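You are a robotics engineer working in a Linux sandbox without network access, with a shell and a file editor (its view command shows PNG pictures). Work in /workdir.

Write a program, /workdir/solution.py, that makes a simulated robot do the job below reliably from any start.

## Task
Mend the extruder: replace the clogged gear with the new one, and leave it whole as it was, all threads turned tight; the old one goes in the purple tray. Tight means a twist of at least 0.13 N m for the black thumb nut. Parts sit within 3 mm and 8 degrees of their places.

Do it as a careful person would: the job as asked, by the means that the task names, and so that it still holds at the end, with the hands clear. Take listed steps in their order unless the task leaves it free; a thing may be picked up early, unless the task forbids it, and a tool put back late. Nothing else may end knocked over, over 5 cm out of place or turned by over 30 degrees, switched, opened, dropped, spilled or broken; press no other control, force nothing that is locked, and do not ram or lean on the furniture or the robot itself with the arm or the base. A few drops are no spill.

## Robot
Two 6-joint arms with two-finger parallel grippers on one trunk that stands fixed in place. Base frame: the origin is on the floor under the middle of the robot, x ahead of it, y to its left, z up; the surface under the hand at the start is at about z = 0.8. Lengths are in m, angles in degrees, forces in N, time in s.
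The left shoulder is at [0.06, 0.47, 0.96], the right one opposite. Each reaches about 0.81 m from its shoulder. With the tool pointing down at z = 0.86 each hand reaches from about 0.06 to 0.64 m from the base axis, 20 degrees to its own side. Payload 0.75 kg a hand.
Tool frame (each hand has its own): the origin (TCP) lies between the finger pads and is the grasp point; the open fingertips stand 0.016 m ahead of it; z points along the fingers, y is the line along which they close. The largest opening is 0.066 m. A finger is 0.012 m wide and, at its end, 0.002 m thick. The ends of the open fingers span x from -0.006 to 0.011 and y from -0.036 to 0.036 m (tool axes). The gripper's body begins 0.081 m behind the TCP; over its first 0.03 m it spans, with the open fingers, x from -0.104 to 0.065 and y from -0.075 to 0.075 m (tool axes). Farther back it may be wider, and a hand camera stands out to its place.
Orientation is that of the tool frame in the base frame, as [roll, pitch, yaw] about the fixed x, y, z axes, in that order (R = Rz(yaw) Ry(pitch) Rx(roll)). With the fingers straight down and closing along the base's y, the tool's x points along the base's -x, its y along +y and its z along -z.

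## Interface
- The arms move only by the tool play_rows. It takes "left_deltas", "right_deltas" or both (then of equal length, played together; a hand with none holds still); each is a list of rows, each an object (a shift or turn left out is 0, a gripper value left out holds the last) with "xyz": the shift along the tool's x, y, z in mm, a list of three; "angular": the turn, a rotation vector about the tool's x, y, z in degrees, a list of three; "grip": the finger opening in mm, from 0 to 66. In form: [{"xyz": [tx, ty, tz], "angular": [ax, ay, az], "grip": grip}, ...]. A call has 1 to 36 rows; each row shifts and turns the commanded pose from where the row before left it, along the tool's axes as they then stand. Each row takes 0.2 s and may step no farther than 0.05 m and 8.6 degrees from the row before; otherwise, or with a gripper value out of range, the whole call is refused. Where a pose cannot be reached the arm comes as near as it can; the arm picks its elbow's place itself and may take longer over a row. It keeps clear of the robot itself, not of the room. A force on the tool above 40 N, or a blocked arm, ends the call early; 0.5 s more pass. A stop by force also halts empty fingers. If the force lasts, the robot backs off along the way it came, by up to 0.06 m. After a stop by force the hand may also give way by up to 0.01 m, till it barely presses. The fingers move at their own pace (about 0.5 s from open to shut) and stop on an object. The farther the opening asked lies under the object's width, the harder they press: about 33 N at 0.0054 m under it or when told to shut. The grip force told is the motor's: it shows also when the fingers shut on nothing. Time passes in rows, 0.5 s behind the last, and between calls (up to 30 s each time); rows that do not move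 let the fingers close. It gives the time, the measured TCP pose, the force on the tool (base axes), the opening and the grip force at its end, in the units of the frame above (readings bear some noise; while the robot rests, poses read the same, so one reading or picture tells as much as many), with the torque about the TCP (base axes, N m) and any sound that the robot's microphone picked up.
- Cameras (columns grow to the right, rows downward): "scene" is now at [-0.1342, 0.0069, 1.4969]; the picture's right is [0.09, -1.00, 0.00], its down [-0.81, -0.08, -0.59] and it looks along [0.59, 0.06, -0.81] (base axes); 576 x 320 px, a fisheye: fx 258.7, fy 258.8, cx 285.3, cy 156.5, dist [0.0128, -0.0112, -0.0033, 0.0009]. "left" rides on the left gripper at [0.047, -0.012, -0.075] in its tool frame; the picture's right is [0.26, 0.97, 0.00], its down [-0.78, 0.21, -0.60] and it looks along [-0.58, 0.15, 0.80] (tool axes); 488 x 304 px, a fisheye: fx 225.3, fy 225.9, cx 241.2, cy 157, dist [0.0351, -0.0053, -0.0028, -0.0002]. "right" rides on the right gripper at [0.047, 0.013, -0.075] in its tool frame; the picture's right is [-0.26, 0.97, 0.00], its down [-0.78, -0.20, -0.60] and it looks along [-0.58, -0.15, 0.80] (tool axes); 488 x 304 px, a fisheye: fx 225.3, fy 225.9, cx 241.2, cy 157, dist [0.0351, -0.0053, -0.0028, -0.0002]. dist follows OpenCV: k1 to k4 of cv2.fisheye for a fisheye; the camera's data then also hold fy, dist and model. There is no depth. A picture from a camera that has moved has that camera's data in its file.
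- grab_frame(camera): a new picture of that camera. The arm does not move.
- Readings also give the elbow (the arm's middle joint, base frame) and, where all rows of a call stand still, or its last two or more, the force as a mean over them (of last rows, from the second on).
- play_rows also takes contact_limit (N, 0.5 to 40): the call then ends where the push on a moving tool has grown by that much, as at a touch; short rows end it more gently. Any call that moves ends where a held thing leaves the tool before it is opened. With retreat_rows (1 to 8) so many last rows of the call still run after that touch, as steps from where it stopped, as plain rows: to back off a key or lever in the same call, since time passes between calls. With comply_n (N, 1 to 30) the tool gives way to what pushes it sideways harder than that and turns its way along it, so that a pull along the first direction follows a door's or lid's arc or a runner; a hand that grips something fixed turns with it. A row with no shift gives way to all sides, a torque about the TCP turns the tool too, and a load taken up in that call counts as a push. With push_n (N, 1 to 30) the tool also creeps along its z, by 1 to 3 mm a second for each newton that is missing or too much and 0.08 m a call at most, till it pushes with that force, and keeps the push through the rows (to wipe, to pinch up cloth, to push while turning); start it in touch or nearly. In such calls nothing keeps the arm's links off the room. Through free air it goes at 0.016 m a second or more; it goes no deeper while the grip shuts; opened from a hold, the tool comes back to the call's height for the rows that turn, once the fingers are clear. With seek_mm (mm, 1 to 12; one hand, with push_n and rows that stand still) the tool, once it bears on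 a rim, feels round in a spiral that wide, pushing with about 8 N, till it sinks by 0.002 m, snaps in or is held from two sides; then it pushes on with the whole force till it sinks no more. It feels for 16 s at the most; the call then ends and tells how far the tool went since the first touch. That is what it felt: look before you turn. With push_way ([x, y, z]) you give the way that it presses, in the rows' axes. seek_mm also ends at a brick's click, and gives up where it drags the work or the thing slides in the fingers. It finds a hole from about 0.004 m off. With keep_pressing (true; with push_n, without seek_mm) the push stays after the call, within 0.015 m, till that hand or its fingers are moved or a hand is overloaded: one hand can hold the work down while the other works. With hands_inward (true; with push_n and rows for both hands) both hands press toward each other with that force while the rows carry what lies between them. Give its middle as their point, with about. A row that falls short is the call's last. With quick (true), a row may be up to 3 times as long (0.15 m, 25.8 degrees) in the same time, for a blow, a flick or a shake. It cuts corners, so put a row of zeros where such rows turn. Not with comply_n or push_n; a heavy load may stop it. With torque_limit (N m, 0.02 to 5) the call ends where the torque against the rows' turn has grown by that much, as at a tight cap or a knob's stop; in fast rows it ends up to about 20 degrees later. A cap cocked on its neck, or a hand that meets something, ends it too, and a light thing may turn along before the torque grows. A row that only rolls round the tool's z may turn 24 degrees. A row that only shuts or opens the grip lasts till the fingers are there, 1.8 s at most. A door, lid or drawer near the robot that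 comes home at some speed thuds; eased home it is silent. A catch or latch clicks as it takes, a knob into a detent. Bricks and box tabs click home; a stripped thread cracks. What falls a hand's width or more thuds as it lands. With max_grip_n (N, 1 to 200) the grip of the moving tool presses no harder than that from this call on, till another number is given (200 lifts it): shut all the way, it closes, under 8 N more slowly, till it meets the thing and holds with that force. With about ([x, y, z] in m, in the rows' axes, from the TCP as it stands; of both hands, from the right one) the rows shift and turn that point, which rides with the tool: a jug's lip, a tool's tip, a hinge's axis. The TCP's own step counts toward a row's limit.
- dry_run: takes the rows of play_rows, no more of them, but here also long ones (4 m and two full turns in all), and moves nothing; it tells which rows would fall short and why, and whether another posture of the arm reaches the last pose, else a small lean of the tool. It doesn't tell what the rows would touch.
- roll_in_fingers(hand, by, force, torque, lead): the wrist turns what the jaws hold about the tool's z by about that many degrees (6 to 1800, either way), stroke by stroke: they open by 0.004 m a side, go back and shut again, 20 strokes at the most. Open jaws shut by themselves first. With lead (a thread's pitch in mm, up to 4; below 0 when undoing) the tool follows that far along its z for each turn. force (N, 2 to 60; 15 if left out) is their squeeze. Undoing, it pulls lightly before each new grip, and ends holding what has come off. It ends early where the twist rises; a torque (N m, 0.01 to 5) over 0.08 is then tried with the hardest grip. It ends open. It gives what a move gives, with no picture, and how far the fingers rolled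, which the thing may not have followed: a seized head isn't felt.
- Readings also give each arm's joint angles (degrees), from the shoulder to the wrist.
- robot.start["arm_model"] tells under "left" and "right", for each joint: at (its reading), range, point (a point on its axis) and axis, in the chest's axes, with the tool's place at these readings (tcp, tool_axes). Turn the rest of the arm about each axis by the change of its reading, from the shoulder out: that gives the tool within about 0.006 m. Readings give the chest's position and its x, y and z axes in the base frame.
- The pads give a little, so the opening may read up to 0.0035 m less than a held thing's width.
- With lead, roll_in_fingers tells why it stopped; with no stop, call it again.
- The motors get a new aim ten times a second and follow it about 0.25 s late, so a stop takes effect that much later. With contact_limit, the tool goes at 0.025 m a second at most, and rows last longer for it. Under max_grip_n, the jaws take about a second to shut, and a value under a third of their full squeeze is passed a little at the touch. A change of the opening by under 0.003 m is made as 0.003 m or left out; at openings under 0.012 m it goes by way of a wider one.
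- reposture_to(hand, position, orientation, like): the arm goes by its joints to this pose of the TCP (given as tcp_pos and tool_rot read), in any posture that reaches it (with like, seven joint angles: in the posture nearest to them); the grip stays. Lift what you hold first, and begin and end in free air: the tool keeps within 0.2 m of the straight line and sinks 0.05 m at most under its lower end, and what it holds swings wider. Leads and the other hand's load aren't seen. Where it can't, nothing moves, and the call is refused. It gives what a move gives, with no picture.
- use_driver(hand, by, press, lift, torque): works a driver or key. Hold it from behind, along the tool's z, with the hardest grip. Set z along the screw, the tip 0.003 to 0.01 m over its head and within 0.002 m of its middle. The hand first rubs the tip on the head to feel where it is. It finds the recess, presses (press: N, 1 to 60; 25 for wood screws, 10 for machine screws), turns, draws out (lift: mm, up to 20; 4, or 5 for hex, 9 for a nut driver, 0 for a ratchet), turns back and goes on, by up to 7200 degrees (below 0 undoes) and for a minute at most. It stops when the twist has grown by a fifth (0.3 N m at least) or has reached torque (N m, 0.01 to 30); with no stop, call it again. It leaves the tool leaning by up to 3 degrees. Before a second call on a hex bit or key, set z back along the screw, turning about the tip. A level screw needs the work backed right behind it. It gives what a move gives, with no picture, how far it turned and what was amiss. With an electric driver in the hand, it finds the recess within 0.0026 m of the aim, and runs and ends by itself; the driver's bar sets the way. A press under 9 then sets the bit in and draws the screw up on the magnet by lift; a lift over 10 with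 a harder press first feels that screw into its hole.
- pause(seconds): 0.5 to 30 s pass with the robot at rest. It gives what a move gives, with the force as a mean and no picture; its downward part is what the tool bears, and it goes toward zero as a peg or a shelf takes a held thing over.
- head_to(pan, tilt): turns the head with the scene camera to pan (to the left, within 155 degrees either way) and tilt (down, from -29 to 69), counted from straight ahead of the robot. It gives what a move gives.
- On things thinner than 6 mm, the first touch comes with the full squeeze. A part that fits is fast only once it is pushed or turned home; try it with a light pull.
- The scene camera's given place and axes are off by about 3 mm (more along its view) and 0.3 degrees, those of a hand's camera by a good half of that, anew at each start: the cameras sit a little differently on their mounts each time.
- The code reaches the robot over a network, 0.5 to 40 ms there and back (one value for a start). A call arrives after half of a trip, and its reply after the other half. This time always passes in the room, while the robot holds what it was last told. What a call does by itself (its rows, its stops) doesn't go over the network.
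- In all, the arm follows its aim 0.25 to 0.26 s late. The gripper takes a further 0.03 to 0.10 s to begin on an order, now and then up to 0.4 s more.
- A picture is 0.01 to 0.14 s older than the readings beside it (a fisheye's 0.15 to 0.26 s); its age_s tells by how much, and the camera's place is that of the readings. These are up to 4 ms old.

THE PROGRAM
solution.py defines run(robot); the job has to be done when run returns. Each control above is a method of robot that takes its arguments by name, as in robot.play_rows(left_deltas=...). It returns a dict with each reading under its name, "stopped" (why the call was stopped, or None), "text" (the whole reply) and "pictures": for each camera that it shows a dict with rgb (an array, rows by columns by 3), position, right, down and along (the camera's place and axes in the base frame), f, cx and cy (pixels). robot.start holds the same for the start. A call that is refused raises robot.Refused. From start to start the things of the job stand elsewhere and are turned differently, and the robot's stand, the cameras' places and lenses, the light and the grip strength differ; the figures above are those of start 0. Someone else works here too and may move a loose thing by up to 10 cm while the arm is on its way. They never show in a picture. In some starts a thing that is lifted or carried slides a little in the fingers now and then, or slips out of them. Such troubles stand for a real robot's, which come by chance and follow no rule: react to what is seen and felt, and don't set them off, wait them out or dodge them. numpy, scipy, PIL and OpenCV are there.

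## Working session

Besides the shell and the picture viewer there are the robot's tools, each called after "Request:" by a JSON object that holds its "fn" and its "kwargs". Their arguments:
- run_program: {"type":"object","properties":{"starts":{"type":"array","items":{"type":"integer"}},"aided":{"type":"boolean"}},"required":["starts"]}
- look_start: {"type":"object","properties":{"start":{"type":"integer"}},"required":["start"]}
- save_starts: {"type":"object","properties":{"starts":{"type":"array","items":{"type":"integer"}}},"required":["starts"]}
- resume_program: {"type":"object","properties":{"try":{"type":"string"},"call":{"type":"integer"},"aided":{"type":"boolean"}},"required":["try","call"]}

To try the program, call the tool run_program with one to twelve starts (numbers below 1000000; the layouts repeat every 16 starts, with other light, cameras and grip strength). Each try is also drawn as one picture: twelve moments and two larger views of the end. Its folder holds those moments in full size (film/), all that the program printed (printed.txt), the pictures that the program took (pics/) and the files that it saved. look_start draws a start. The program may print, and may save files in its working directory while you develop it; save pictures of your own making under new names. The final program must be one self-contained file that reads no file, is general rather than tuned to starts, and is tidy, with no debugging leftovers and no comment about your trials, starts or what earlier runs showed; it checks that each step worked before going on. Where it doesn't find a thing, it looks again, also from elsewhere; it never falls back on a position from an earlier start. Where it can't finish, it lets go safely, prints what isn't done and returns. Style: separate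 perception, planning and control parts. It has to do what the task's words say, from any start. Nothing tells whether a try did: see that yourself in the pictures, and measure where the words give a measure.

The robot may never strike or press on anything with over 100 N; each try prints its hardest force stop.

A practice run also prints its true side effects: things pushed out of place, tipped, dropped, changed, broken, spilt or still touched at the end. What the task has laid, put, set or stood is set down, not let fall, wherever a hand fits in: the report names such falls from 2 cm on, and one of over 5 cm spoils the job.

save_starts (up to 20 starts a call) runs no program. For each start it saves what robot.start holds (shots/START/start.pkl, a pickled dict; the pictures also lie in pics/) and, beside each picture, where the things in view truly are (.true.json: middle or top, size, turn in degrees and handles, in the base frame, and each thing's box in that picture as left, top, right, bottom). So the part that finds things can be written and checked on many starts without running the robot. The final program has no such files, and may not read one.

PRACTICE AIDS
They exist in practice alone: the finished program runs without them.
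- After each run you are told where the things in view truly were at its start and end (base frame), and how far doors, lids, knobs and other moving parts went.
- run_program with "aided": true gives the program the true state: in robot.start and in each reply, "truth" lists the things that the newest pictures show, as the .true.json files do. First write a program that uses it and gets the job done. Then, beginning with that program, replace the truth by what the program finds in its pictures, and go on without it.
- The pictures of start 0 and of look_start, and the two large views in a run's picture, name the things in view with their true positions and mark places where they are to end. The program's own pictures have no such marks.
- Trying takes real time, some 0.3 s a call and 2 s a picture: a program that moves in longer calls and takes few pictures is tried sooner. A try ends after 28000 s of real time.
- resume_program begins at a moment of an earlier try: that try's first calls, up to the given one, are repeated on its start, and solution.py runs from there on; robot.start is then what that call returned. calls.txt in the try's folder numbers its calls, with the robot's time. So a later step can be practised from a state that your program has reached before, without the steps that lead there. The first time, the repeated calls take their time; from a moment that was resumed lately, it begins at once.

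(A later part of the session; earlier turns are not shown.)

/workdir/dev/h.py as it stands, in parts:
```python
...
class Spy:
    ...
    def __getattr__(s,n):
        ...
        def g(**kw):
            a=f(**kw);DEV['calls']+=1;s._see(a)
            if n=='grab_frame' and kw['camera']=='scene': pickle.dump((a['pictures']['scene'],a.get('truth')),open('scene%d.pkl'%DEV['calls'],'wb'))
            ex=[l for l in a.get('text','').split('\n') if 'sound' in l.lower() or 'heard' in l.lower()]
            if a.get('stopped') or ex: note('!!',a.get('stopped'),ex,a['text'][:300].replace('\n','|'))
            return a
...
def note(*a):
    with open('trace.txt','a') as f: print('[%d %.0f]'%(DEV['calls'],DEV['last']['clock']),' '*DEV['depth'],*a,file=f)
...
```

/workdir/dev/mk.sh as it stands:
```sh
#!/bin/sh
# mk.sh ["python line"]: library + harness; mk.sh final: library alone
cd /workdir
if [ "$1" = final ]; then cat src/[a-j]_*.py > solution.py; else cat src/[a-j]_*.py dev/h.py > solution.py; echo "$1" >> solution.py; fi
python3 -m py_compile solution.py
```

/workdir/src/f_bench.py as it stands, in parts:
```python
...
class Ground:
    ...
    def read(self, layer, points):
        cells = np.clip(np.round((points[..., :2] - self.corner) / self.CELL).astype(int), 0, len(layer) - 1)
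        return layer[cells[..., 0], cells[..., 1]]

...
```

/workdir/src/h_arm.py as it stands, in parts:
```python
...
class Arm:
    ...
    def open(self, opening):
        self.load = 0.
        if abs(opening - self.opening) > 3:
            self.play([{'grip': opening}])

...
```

```bash
cd /workdir; python3 - <<'E'
p='dev/h.py';s=open(p).read()
s=s.replace("            if n=='grab_frame' and kw","            if n=='grab_frame' and 'left_tcp_pos' not in a: note('NO READINGS');a={**DEV['last'],**a}\n            if n=='grab_frame' and kw")
open(p,'w').write(s)
E
sh dev/mk.sh
```

```text
(no output)
```

Request:
{"fn": "run_program", "kwargs": {"starts": [1,3,5,7,9,11], "aided": true}}

```text
start 1: the program ran to its end; ended at 728 s after 595 calls; force stops 0; side effects: none; picture: runs/027_start1/film.png
truly, at the start (base frame, m): extruder motor middle [0.365, 0.079, 0.839], turned -131.0 degrees; new gear middle [0.417, -0.056, 0.81], turned -73.0 degrees; extruder cover middle [0.372, 0.073, 0.869], turned -131.0 degrees; black thumb nut middle [0.37, 0.095, 0.88], turned -131.0 degrees; black thumb nut middle [0.373, 0.051, 0.88], turned -131.0 degrees; worn tray top [0.311, -0.054, 0.804], turned 77.0 degrees; purple tray middle [0.311, -0.054, 0.811], turned 77.0 degrees; grey printed cover middle [0.525, 0.11, 0.815], turned -90.0 degrees; purple misprint middle [0.56, 0.25, 0.818], turned -90.0 degrees; green misprint middle [0.58, 0.195, 0.817], turned -90.0 degrees; hex key middle [0.62, 0.09, 0.802], turned -85.0 degrees; sanding block middle [0.54, -0.05, 0.815], turned -75.0 degrees; scrap mill crank middle [0.68, 0.413, 0.935], turned to 0.0 degrees (shut 0.0, open 360.0); blue printed mount middle [0.71, 0.17, 0.81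], turned -90.0 degrees; orange printed mount middle [0.69, 0.08, 0.81], turned -90.0 degrees; scrap mill drawer middle [0.669, 0.44, 0.841], slid to 0.0 (shut 0.0, open 0.085)
truly, at the end (base frame, m): extruder motor middle [0.339, 0.218, 0.839], turned -22.0 degrees; new gear middle [0.342, 0.226, 0.854], turned 7.0 degrees; extruder cover middle [0.343, 0.226, 0.869], turned -23.0 degrees; black thumb nut middle [0.322, 0.218, 0.884], turned 87.0 degrees; black thumb nut middle [0.362, 0.235, 0.88], turned 26.0 degrees; purple tray middle [0.311, -0.054, 0.811], turned 77.0 degrees; grey printed cover middle [0.525, 0.11, 0.815], turned -90.0 degrees; sanding block middle [0.54, -0.05, 0.815], turned -75.0 degrees; green misprint middle [0.58, 0.195, 0.817], turned -90.0 degrees; purple misprint middle [0.56, 0.25, 0.818], turned -90.0 degrees; hex key middle [0.62, 0.09, 0.802], turned -85.0 degrees; scrap mill crank middle [0.68, 0.413, 0.935], turned to 0.0 degrees (shut 0.0, open 360.0); orange printed mount middle [0.69, 0.08, 0.81], turned -90.0 degrees; scrap mill drawer middle [0.669, 0.44, 0.841], slid to 0.0 (shut 0.0, open 0.085); brass insert of the blue mount middle [0.71, 0.17, 0.824], slid to 0.0 (shut 0.0, open 0.01); blue printed mount middle [0.71, 0.17, 0.81], turned -90.0 degrees
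truly, parts that move: scrap mill crank turns from 0 (shut) to 360 (open) degrees: 0 at the start, 0 to 0 on the way, 0 at the end; scrap mill drawer slides from 0 (shut) to 85 (open) mm: 0 at the start, 0 to 0 on the way, 0 at the end; kitchen scale tare button slides from 0 (shut) to 2 (open) mm: -0 at the start, -0 to -0 on the way, -0 at the end; brass insert of the orange mount slides from 0 (shut) to 10 (open) mm: 0 at the start, 0 to 0 on the way, 0 at the end; brass insert of the blue mount slides from 0 (shut) to 10 (open) mm: 0 at the start, 0 to 0 on the way, 0 at the end
Trouble: the extruder is not where it was
[509] step 10
Trouble: the extruder is not where it was
[547] step 10
Trouble: a place is out of the right arm's reach
[590] step 10
Trouble: a place is out of the right arm's reach
Not done: tighten the nuts, put the extruder back.
Trouble: a place is out of the right arm's reach
t=728 pics 118

start 3: the program ran to its end; ended at 738 s after 591 calls; force stops 0; side effects: none; picture: runs/027_start3/film.png
truly, at the start (base frame, m): extruder motor middle [0.296, 0.091, 0.839], turned -114.0 degrees; new gear middle [0.351, -0.025, 0.81], turned 134.0 degrees; extruder cover middle [0.304, 0.087, 0.869], turned -114.0 degrees; black thumb nut middle [0.296, 0.107, 0.88], turned -114.0 degrees; black thumb nut middle [0.312, 0.067, 0.88], turned -114.0 degrees; worn tray top [0.37, -0.15, 0.804], turned -87.0 degrees; purple tray middle [0.37, -0.15, 0.811], turned -87.0 degrees; sanding block middle [0.54, 0.0, 0.815], turned -75.0 degrees; grey printed cover middle [0.525, 0.16, 0.815], turned -90.0 degrees; kitchen scale tare button middle [0.564, -0.235, 0.819], slid to -0.0 (shut 0.0, open 0.002); green misprint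 middle [0.58, 0.245, 0.817], turned -90.0 degrees; purple misprint middle [0.56, 0.3, 0.818], turned -90.0 degrees; kitchen scale middle [0.65, -0.18, 0.809], turned -90.0 degrees; hex key middle [0.62, 0.14, 0.802], turned -85.0 degrees
truly, at the end (base frame, m): extruder motor middle [0.311, 0.194, 0.839], turned -20.0 degrees; new gear middle [0.314, 0.203, 0.854], turned -137.0 degrees; extruder cover middle [0.314, 0.202, 0.869], turned -20.0 degrees; black thumb nut middle [0.294, 0.193, 0.88], turned 175.0 degrees; black thumb nut middle [0.334, 0.212, 0.882], turned 73.0 degrees; purple tray middle [0.368, -0.149, 0.811], turned -87.0 degrees; sanding block middle [0.54, 0.0, 0.815], turned -75.0 degrees; grey printed cover middle [0.525, 0.16, 0.815], turned -90.0 degrees; hex key middle [0.62, 0.14, 0.802], turned -85.0 degrees; green misprint middle [0.58, 0.245, 0.817], turned -90.0 degrees; purple misprint middle [0.56, 0.3, 0.818], turned -90.0 degrees; scrap mill crank middle [0.68, 0.463, 0.935], turned to 0.0 degrees (shut 0.0, open 360.0); brass insert of the orange mount middle [0.69, 0.13, 0.824], slid to 0.0 (shut 0.0, open 0.01); orange printed mount middle [0.69, 0.13, 0.81], turned -90.0 degrees; kitchen scale middle [0.65, -0.18, 0.809], turned -90.0 degrees; steel parts dish middle [0.72, 0.02, 0.821], turned -90.0 degrees
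truly, parts that move: kitchen scale tare button slides from 0 (shut) to 2 (open) mm: -0 at the start, -0 to -0 on the way, -0 at the end; scrap mill crank turns from 0 (shut) to 360 (open) degrees: 0 at the start, 0 to 0 on the way, 0 at the end; scrap mill drawer slides from 0 (shut) to 85 (open) mm: 0 at the start, 0 to 0 on the way, 0 at the end; brass insert of the blue mount slides from 0 (shut) to 10 (open) mm: 0 at the start, 0 to 0 on the way, 0 at the end; brass insert of the orange mount slides from 0 (shut) to 10 (open) mm: 0 at the start, 0 to 0 on the way, 0 at the end
Trouble: the cover does not go home
[360] step 7
Trouble: a place is out of the right arm's reach
[582] step 10
Trouble: a place is out of the right arm's reach
[584] step 10
Trouble: a place is out of the right arm's reach
[586] step 10
Trouble: a place is out of the right arm's reach
Not done: tighten the nuts, put the extruder back.
Trouble: a place is out of the right arm's reach
t=738 pics 113

start 5: the program ran to its end; ended at 512 s after 440 calls; force stops 0; side effects: none; picture: runs/027_start5/film.png
truly, at the start (base frame, m): extruder motor middle [0.428, -0.025, 0.839], turned -88.0 degrees; new gear middle [0.281, 0.102, 0.81], turned -8.0 degrees; extruder cover middle [0.437, -0.025, 0.869], turned -88.0 degrees; black thumb nut middle [0.421, -0.01, 0.88], turned -88.0 degrees; black thumb nut middle [0.453, -0.04, 0.88], turned -88.0 degrees; worn tray top [0.37, -0.15, 0.804], turned -87.0 degrees; purple tray middle [0.37, -0.15, 0.811], turned -87.0 degrees; kitchen scale tare button middle [0.564, -0.235, 0.819], slid to -0.0 (shut 0.0, open 0.002); grey printed cover middle [0.525, 0.16, 0.815], turned -90.0 degrees; sanding block middle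 [0.54, 0.0, 0.815], turned -75.0 degrees; kitchen scale middle [0.65, -0.18, 0.809], turned -90.0 degrees; green misprint middle [0.58, 0.245, 0.817], turned -90.0 degrees; purple misprint middle [0.56, 0.3, 0.818], turned -90.0 degrees; hex key middle [0.62, 0.14, 0.802], turned -85.0 degrees
truly, at the end (base frame, m): 
truly, parts that move: kitchen scale tare button slides from 0 (shut) to 2 (open) mm: -0 at the start, -0 to -0 on the way, -0 at the end; scrap mill crank turns from 0 (shut) to 360 (open) degrees: 0 at the start, 0 to 0 on the way, 0 at the end; scrap mill drawer slides from 0 (shut) to 85 (open) mm: 0 at the start, 0 to 0 on the way, 0 at the end; brass insert of the orange mount slides from 0 (shut) to 10 (open) mm: 0 at the start, 0 to 0 on the way, 0 at the end; brass insert of the blue mount slides from 0 (shut) to 10 (open) mm: 0 at the start, 0 to 0 on the way, 0 at the end
Trouble: the left arm was stopped: stopped in row 8 (left hand): the held thing left the tool; the commanded pose is now the measured one
[367] step 8
Trouble: the first nut missed its stud
[397] step 8
Trouble: the first nut missed its stud
[409] step 8
Trouble: the first nut missed its stud
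Not done: screw the first nut on, screw the second nut on, tighten the nuts, put the extruder back.
t=512 pics 88

start 7: the program ran to its end; ended at 701 s after 562 calls; force stops 0; side effects: none; picture: runs/027_start7/film.png
truly, at the start (base frame, m): extruder motor middle [0.354, 0.109, 0.839], turned -31.0 degrees; new gear middle [0.233, -0.148, 0.81], turned -144.0 degrees; extruder cover middle [0.358, 0.116, 0.869], turned -31.0 degrees; black thumb nut middle [0.337, 0.111, 0.88], turned -31.0 degrees; black thumb nut middle [0.38, 0.122, 0.88], turned -31.0 degrees; worn tray top [0.343, -0.149, 0.804], turned 158.0 degrees; purple tray middle [0.343, -0.149, 0.811], turned 158.0 degrees; sanding block middle [0.54, -0.1, 0.815], turned -75.0 degrees; grey printed cover middle [0.525, 0.06, 0.815], turned -90.0 degrees; hex key middle [0.62, 0.04, 0.802], turned -85.0 degrees; purple misprint middle [0.56, 0.2, 0.818], turned -90.0 degrees; green misprint middle [0.58, 0.145, 0.817], turned -90.0 degrees; scrap mill crank middle [0.68, 0.363, 0.935], turned to 0.0 degrees (shut 0.0, open 360.0); orange printed mount middle [0.69, 0.03, 0.81], turned -90.0 degrees; steel parts dish middle [0.72, -0.08, 0.821], turned -90.0 degrees; kitchen scale middle [0.65, -0.28, 0.809], turned -90.0 degrees
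truly, at the end (base frame, m): extruder motor middle [0.333, 0.172, 0.839], turned -22.0 degrees; new gear middle [0.336, 0.18, 0.854], turned -45.0 degrees; extruder cover middle [0.335, 0.18, 0.869], turned -23.0 degrees; black thumb nut middle [0.316, 0.171, 0.883], turned 11.0 degrees; black thumb nut middle [0.356, 0.189, 0.88], turned 21.0 degrees; grey printed cover middle [0.525, 0.06, 0.815], turned -90.0 degrees; purple tray middle [0.345, -0.144, 0.811], turned 157.0 degrees; green misprint middle [0.58, 0.145, 0.817], turned -90.0 degrees; purple misprint middle [0.56, 0.2, 0.818], turned -90.0 degrees; sanding block middle [0.54, -0.1, 0.815], turned -75.0 degrees; hex key middle [0.62, 0.04, 0.802], turned -85.0 degrees; brass insert of the orange mount middle [0.69, 0.03, 0.824], slid to 0.0 (shut 0.0, open 0.01); orange printed mount middle [0.69, 0.03, 0.81], turned -90.0 degrees; brass insert of the blue mount middle [0.71, 0.12, 0.824], slid to 0.0 (shut 0.0, open 0.01); scrap mill crank middle [0.68, 0.363, 0.935], turned to 0.0 degrees (shut 0.0, open 360.0); blue printed mount middle [0.71, 0.12, 0.81], turned -90.0 degrees
truly, parts that move: scrap mill crank turns from 0 (shut) to 360 (open) degrees: 0 at the start, 0 to 0 on the way, 0 at the end; scrap mill drawer slides from 0 (shut) to 85 (open) mm: 0 at the start, 0 to 0 on the way, 0 at the end; kitchen scale tare button slides from 0 (shut) to 2 (open) mm: -0 at the start, -0 to -0 on the way, -0 at the end; brass insert of the orange mount slides from 0 (shut) to 10 (open) mm: 0 at the start, 0 to 0 on the way, 0 at the end; brass insert of the blue mount slides from 0 (shut) to 10 (open) mm: 0 at the start, 0 to 0 on the way, 0 at the end
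Trouble: the new gear is not where it was
[263] step 6
Trouble: the new gear does not go home
[327] step 6
Trouble: a place is out of the right arm's reach
[553] step 10
Trouble: a place is out of the right arm's reach
[555] step 10
Trouble: a place is out of the right arm's reach
[557] step 10
Trouble: a place is out of the right arm's reach
Not done: tighten the nuts, put the extruder back.
Trouble: a place is out of the right arm's reach
t=701 pics 109

start 9: the program ran to its end; ended at 507 s after 398 calls; force stops 0; side effects: extruder cover is still touched; picture: runs/027_start9/film.png
truly, at the start (base frame, m): extruder motor middle [0.417, 0.089, 0.839], turned -85.0 degrees; new gear middle [0.355, 0.153, 0.81], turned 153.0 degrees; extruder cover middle [0.426, 0.09, 0.869], turned -85.0 degrees; black thumb nut middle [0.409, 0.104, 0.88], turned -85.0 degrees; black thumb nut middle [0.443, 0.076, 0.88], turned -85.0 degrees; worn tray top [0.47, -0.05, 0.804], turned -87.0 degrees; grey printed cover middle [0.625, 0.26, 0.815], turned -90.0 degrees; purple tray middle [0.47, -0.05, 0.811], turned -87.0 degrees; sanding block middle [0.64, 0.1, 0.815], turned -75.0 degrees; green misprint middle [0.68, 0.345, 0.817], turned -90.0 degrees; purple misprint middle [0.66, 0.4, 0.818], turned -90.0 degrees; hex key middle [0.72, 0.24, 0.802], turned -85.0 degrees
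truly, at the end (base frame, m): extruder motor middle [0.383, 0.107, 0.839], turned -53.0 degrees; new gear middle [0.39, 0.112, 0.854], turned 33.0 degrees; extruder cover middle [0.029, 0.105, 0.161], turned -38.0 degrees; black thumb nut middle [0.441, 0.211, 0.806], turned 73.0 degrees; black thumb nut middle [0.363, 0.232, 0.806], turned 68.0 degrees; clogged gear middle [0.47, -0.036, 0.814], turned 85.0 degrees; worn tray top [0.471, -0.051, 0.804], turned -87.0 degrees; grey printed cover middle [0.625, 0.26, 0.815], turned -90.0 degrees; purple misprint middle [0.66, 0.4, 0.818], turned -90.0 degrees
truly, parts that move: kitchen scale tare button slides from 0 (shut) to 2 (open) mm: -0 at the start, -0 to -0 on the way, -0 at the end; brass insert of the orange mount slides from 0 (shut) to 10 (open) mm: 0 at the start, 0 to 0 on the way, 0 at the end; brass insert of the blue mount slides from 0 (shut) to 10 (open) mm: 0 at the start, 0 to 0 on the way, 0 at the end; scrap mill drawer slides from 0 (shut) to 85 (open) mm: 0 at the start, 0 to 0 on the way, 0 at the end; scrap mill crank turns from 0 (shut) to 360 (open) degrees: 0 at the start, 0 to 0 on the way, 0 at the end
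Trouble: the new gear does not go on
[316] step 6
Trouble: the extruder is not where it was
[319] step 6
Trouble: the extruder is not where it was
[355] step 7
Trouble: the left arm was stopped: stopped in row 6 (left hand): the held thing left the tool; the commanded pose is now the measured one
[361] step 7
Trouble: the cover is nowhere to be found
[389] step 7
Trouble: the cover is not where it was
Not done: fit the cover, screw the first nut on, screw the second nut on, tighten the nuts, put the extruder back.
t=507 pics 80

start 11: the program ran to its end; ended at 388 s after 311 calls; force stops 0; side effects: none; picture: runs/027_start11/film.png
truly, at the start (base frame, m): extruder motor middle [0.363, 0.266, 0.839], turned -19.0 degrees; new gear middle [0.24, 0.204, 0.81], turned -13.0 degrees; extruder cover middle [0.366, 0.274, 0.869], turned -19.0 degrees; black thumb nut middle [0.346, 0.264, 0.88], turned -19.0 degrees; black thumb nut middle [0.385, 0.284, 0.88], turned -19.0 degrees; clogged gear middle [0.366, 0.274, 0.854], turned -19.0 degrees; worn tray top [0.37, -0.1, 0.804], turned -87.0 degrees; purple tray middle [0.37, -0.1, 0.811], turned -87.0 degrees; sanding block middle [0.54, 0.05, 0.815], turned -75.0 degrees; grey printed cover middle [0.525, 0.21, 0.815], turned -90.0 degrees; hex key middle [0.62, 0.19, 0.802], turned -85.0 degrees; kitchen scale middle [0.65, -0.13, 0.809], turned -90.0 degrees; purple misprint middle [0.56, 0.35, 0.818], turned -90.0 degrees
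truly, at the end (base frame, m): extruder motor middle [0.337, 0.275, 0.839], turned 26.0 degrees; new gear middle [0.24, 0.203, 0.807], turned -49.0 degrees; extruder cover middle [0.38, 0.446, 0.804], turned 57.0 degrees; black thumb nut middle [0.448, 0.365, 0.806], turned 140.0 degrees; worn tray top [0.37, -0.1, 0.804], turned -87.0 degrees; purple misprint middle [0.56, 0.35, 0.818], turned -90.0 degrees; blue pla filament spool middle [0.605, -0.39, 0.831], turned -70.0 degrees; grey printed cover middle [0.525, 0.21, 0.815], turned -90.0 degrees; green misprint middle [0.58, 0.295, 0.817], turned -90.0 degrees; purple tray middle [0.37, -0.1, 0.811], turned -87.0 degrees; scrap mill crank middle [0.68, 0.513, 0.935], turned to 0.0 degrees (shut 0.0, open 360.0); kitchen scale tare button middle [0.564, -0.185, 0.819], slid to -0.0 (shut 0.0, open 0.002); orange petg filament spool middle [0.605, -0.615, 0.831], turned -120.0 degrees
truly, parts that move: scrap mill crank turns from 0 (shut) to 360 (open) degrees: 0 at the start, 0 to 0 on the way, 0 at the end; kitchen scale tare button slides from 0 (shut) to 2 (open) mm: -0 at the start, -0 to -0 on the way, -0 at the end; brass insert of the blue mount slides from 0 (shut) to 10 (open) mm: 0 at the start, 0 to 0 on the way, 0 at the end; scrap mill drawer slides from 0 (shut) to 85 (open) mm: 0 at the start, 0 to 0 on the way, 0 at the end; brass insert of the orange mount slides from 0 (shut) to 10 (open) mm: 0 at the start, 0 to 0 on the way, 0 at the end; press heater switch turns from 0 (shut) to 50 (open) degrees: -0 at the start, -0 to -0 on the way, -0 at the end
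Trouble: the new gear is not where it was
[274] step 6
Trouble: the new gear is not where it was
[286] step 6
Trouble: the new gear is not where it was
[297] step 6
Trouble: the new gear is not where it was
Not done: fit the new gear, fit the cover, screw the first nut on, screw the second nut on, tighten the nuts, put the extruder back.
t=388 pics 54
```

```bash
cd /workdir; ls; wc -l src/*
```

```text
__pycache__
dev
pics
runs
shots
solution.py
src
src_ctx3
start0
  113 src/a_geometry.py
   84 src/b_solids.py
   54 src/c_models.py
  179 src/d_fit.py
   85 src/e_find.py
  171 src/f_bench.py
  166 src/g_plan.py
  200 src/h_arm.py
  364 src/i_hand.py
  166 src/j_job.py
 1582 total
```

```bash
cd /workdir; cat src/a_geometry.py src/b_solids.py src/c_models.py
```

```text
"""Replaces the clogged gear of the extruder and screws it together again.

Lengths are in mm and angles in degrees. A pose is a 4 x 4 matrix.
"""
import cv2
import numpy as np
from scipy import ndimage
from scipy.spatial import ConvexHull
from scipy.spatial.transform import Rotation


class Trouble(Exception):
    """A step did not work out."""


class Missing(Trouble):
    """A thing is not where it was thought to be."""

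    def __init__(self, thing):
        super().__init__('the %s is not where it was' % thing.name)
        self.thing = thing


# ---------------------------------------------------------------- geometry

def turn(vector):
    """Rotation matrix of a rotation vector."""
    return cv2.Rodrigues(np.radians(np.asarray(vector, float)))[0]


def turn_vector(rotation):
    return np.degrees(Rotation.from_matrix(rotation).as_rotvec())


def frame(rotation=np.eye(3), position=(0, 0, 0)):
    pose = np.eye(4)
    pose[:3, :3], pose[:3, 3] = rotation, position
    return pose


def shift(x=0., y=0., z=0.):
    return frame(position=(x, y, z))


def spin(angle):
    return frame(turn([0, 0, angle]))


def inverse(pose):
    return frame(pose[:3, :3].T, -pose[:3, :3].T @ pose[:3, 3])


def apply(pose, points):
    return np.asarray(points, float) @ pose[:3, :3].T + pose[:3, 3]


def norm(vectors):
    return np.linalg.norm(vectors, axis=-1)


def unit(vectors):
    return vectors / np.maximum(norm(vectors), 1e-12)[..., None]


def wrap(angle, period=360):
    return (angle + period / 2) % period - period / 2


def bearing(vector):
    return np.degrees(np.arctan2(vector[1], vector[0]))


def heading(angle):
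    return np.array([np.cos(np.radians(angle)), np.sin(np.radians(angle))])


def yaw_of(pose):
    return bearing(pose[:2, 0])


def angle_between(a, b):
    return np.degrees(np.arctan2(norm(np.cross(a, b)), np.dot(a, b)))


def swing(a, b):
    """The smallest rotation that takes direction a to direction b."""
    return turn(unit(np.cross(a, b)) * angle_between(a, b))


def nearest_rotation(matrix):
    u, _, vt = np.linalg.svd(np.array(matrix, float))
    return u @ vt


def about(pose, point, angle):
    """The pose, turned about its own upright axis through one of its points."""
    return pose @ shift(*point) @ spin(angle) @ inverse(shift(*point))


def hand(yaw, lean=0.):
    """A tool that points down, or leans its tip towards the yaw; its camera looks that way."""
    return spin(yaw) @ frame(turn([0, -lean, 0]) @ np.diag([-1., 1, -1]))


def grid(xs, ys):
    return np.stack(np.meshgrid(xs, ys, indexing='ij'), -1)


def difference(a, b):
    """Shift and rotation vector from pose b to pose a."""
    return np.r_[a[:3, 3] - b[:3, 3], turn_vector(a[:3, :3] @ b[:3, :3].T)]


# ---------------------------------------------------------------- perception: shapes

class Block:
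    """A convex solid of one colour."""

    def __init__(self, corners, colour, sharp=True):
        corners = np.array(corners, float)
        self.colour, self.sharp = colour, sharp
        self.corners, self.middle = corners, corners.mean(0)
        self.planes = np.unique(ConvexHull(corners).equations.round(6) + 0., axis=0)
        on = abs(corners @ self.planes[:, :3].T + self.planes[:, 3]) < 1e-3
        self.lines = [(corners[i], corners[j]) for i in range(len(corners)) for j in range(i)
                      if (on[i] & on[j]).sum() >= 2]

    def hit(self, eye, rays):
        slope = rays @ self.planes[:, :3].T
        slope[abs(slope) < 1e-9] = 1e-9
        reach = -(self.planes[:, :3] @ eye + self.planes[:, 3]) / slope
        enter = np.where(slope < 0, reach, -np.inf).max(1)
        leave = np.where(slope > 0, reach, np.inf).min(1)
        return np.where((enter < leave) & (enter > 0), enter, np.inf)

    def edges(self, eye, step):
        points, ways = [], []
        for a, b in self.lines:
            count = int(norm(b - a) / step)
            points.append(np.linspace(a, b, count + 2)[1:-1])
            ways.append(np.tile(unit(b - a), (count, 1)))
        return np.vstack(points), np.vstack(ways)


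class Rod:
    """An upright cylinder of one colour."""

    def __init__(self, x, y, diameter, low, high, colour, sharp=True):
        self.colour, self.sharp = colour, sharp
        self.middle = np.array([x, y, (low + high) / 2])
        self.radius, self.ends = diameter / 2, (low, high)
        self.corners = np.array([[*(self.middle[:2] + self.radius * heading(angle)), z]
                                 for angle in range(0, 360, 45) for z in self.ends])

    def hit(self, eye, rays):
        off = eye[:2] - self.middle[:2]
        a, b = np.maximum((rays[:, :2] ** 2).sum(1), 1e-12), rays[:, :2] @ off
        square = b * b - a * (off @ off - self.radius ** 2)
        root = np.sqrt(np.maximum(square, 0))
        climb = np.where(abs(rays[:, 2]) < 1e-9, 1e-9, rays[:, 2])
        caps = [(z - eye[2]) / climb for z in self.ends]
        enter = np.maximum((-b - root) / a, np.minimum(*caps))
        leave = np.minimum((-b + root) / a, np.maximum(*caps))
        return np.where((square > 0) & (enter < leave) & (enter > 0), enter, np.inf)

    def edges(self, eye, step):
        angles = np.linspace(0, 360, max(10, int(2 * np.pi * self.radius / step)), endpoint=False)
        rim, along = self.middle[:2] + self.radius * heading(angles).T, heading(angles + 90).T
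        near = self.ends[int(eye[2] > self.middle[2])]
        ends = self.ends if self.ends[1] - self.ends[0] > .1 else [near]
        points = [np.c_[rim, 0 * angles + z] for z in ends]
        ways = [np.c_[along, 0 * angles] for _ in ends]
        off = eye[:2] - self.middle[:2]
        if norm(off) > 1.1 * self.radius:
            heights = np.linspace(*self.ends, int((self.ends[1] - self.ends[0]) / step) + 2)[1:-1]
            for side in (-1, 1):
                angle = bearing(off) + side * np.degrees(np.arccos(self.radius / norm(off)))
                foot = self.middle[:2] + self.radius * heading(angle)
                points.append(np.c_[np.tile(foot, (len(heights), 1)), heights])
                ways.append(np.tile([0., 0, 1], (len(heights), 1)))
        return np.vstack(points), np.vstack(ways)


def box(xs, ys, zs, colour, sharp=True):
    return Block([(x, y, z) for x in xs for y in ys for z in zs], colour, sharp)


def square(side, bevel, zs, colour, sharp=True):
    a, b = side / 2, side / 2 - bevel
    return Block([(i * x, j * y, z) for x, y in ((a, b), (b, a)) for i in (-1, 1) for j in (-1, 1) for z in zs],
                 colour, sharp)


def disc(x, y, diameter, z, colour):
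    return Rod(x, y, diameter, z, z + .02, colour)


# ---------------------------------------------------------------- perception: the things of the job

WOOD, RED, WHITE, BLACK = (140, 100, 76), (140, 27, 22), (205, 188, 175), (45, 40, 39)
ALLOY, PURPLE = (145, 128, 122), (125, 40, 110)
STEEL, BRASS, SOOT, VOID, SHADE = (170, 155, 150), (190, 140, 45), (65, 55, 45), (14, 12, 11), (100, 90, 85)

TABLE = 800.                                  # height of the table top
STUDS = ((15.5, 15.5), (-15.5, -15.5))        # the extruder's frame: on the table, under its shaft
GEAR_SEAT, SHAFT_TOP, COVER_SEAT, NUT_SEAT, STUD_TOP = 44., 62., 65., 73., 78.
THREAD_START, PITCH = 77.5, .8
LEVER_X = 17.                                 # the lever points along -y
TRAY_FLOOR = 4.


def motor_solids(flank=False):
    """The motor with its drive, as it shows from above or, with its flank, from the side."""
    if flank:
        solids = [square(42, 4, (0, 9), ALLOY, False), square(41, 4, (9, 31), BLACK), square(42, 4, (31, 40), ALLOY, False),
                  box((-13, 13), (-20.7, -20.5), (13, 27), WHITE), square(42, 2.2, (40, 43.8), RED)]
    else:
        solids = [square(42, 5, (0, 40), WOOD, False), square(42.2, 2.2, (42, 43), RED)]
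    solids += [box((13, 20.8), (-19, 8), (43, 46), RED), box((13.8, 20.3), (-45.3, -18.5), (45, 51.4), RED),
               box((-1.5, 9), (12.5, 21), (43, 53), RED, False), box((1, 7), (21, 29), (45.5, 51.5), WOOD, False),
               Rod(13.8, 0, 10.8, 48, 52.4, STEEL), Rod(0, 0, 5, 43, SHAFT_TOP, STEEL)]
    for x, y in STUDS:
        solids += [Rod(x, y, 8.6, 43, COVER_SEAT, RED), Rod(x, y, 4.5, COVER_SEAT, STUD_TOP, STEEL)]
    return solids


def gear_solids(z, colour):
    return [Rod(0, 0, 14.9, z, z + 20, colour), disc(0, 0, 5, z + 20, VOID)]


def cover_solids(z):
    return [square(42, .3, (z, z + 8), WHITE)] + [disc(x, y, 5.5, z + 8, SHADE) for x, y in STUDS]


def nut_solids(z, x=0, y=0):
    return [Rod(x, y, 19.8, z + 3.3, z + 13, BLACK), Rod(x, y, 9, z, z + 3.3, BLACK, False),
            disc(x, y, 5.2, z + 13, VOID)]


def tray_solids():
    return [box((-55, 55), (-40, 40), (0, 22), PURPLE)]


def finger_solids(opening, back=-50):
    """The two wedges of the gripper in the tool's frame, as far back as asked."""
    share = (17 - back) / 47
    tip = [(x, y, 17) for x in (-1.8, 8.4) for y in (.4, 1.7)]
    root = [(x, y, back) for x in (-1.8 - 15.2 * share, 8.4 + 9.2 * share) for y in (.4 + 3.9 * share, 1.7 + 22 * share)]
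    return [Block([(x, side * (y + opening / 2), z) for x, y, z in tip + root], BLACK) for side in (-1, 1)]
```

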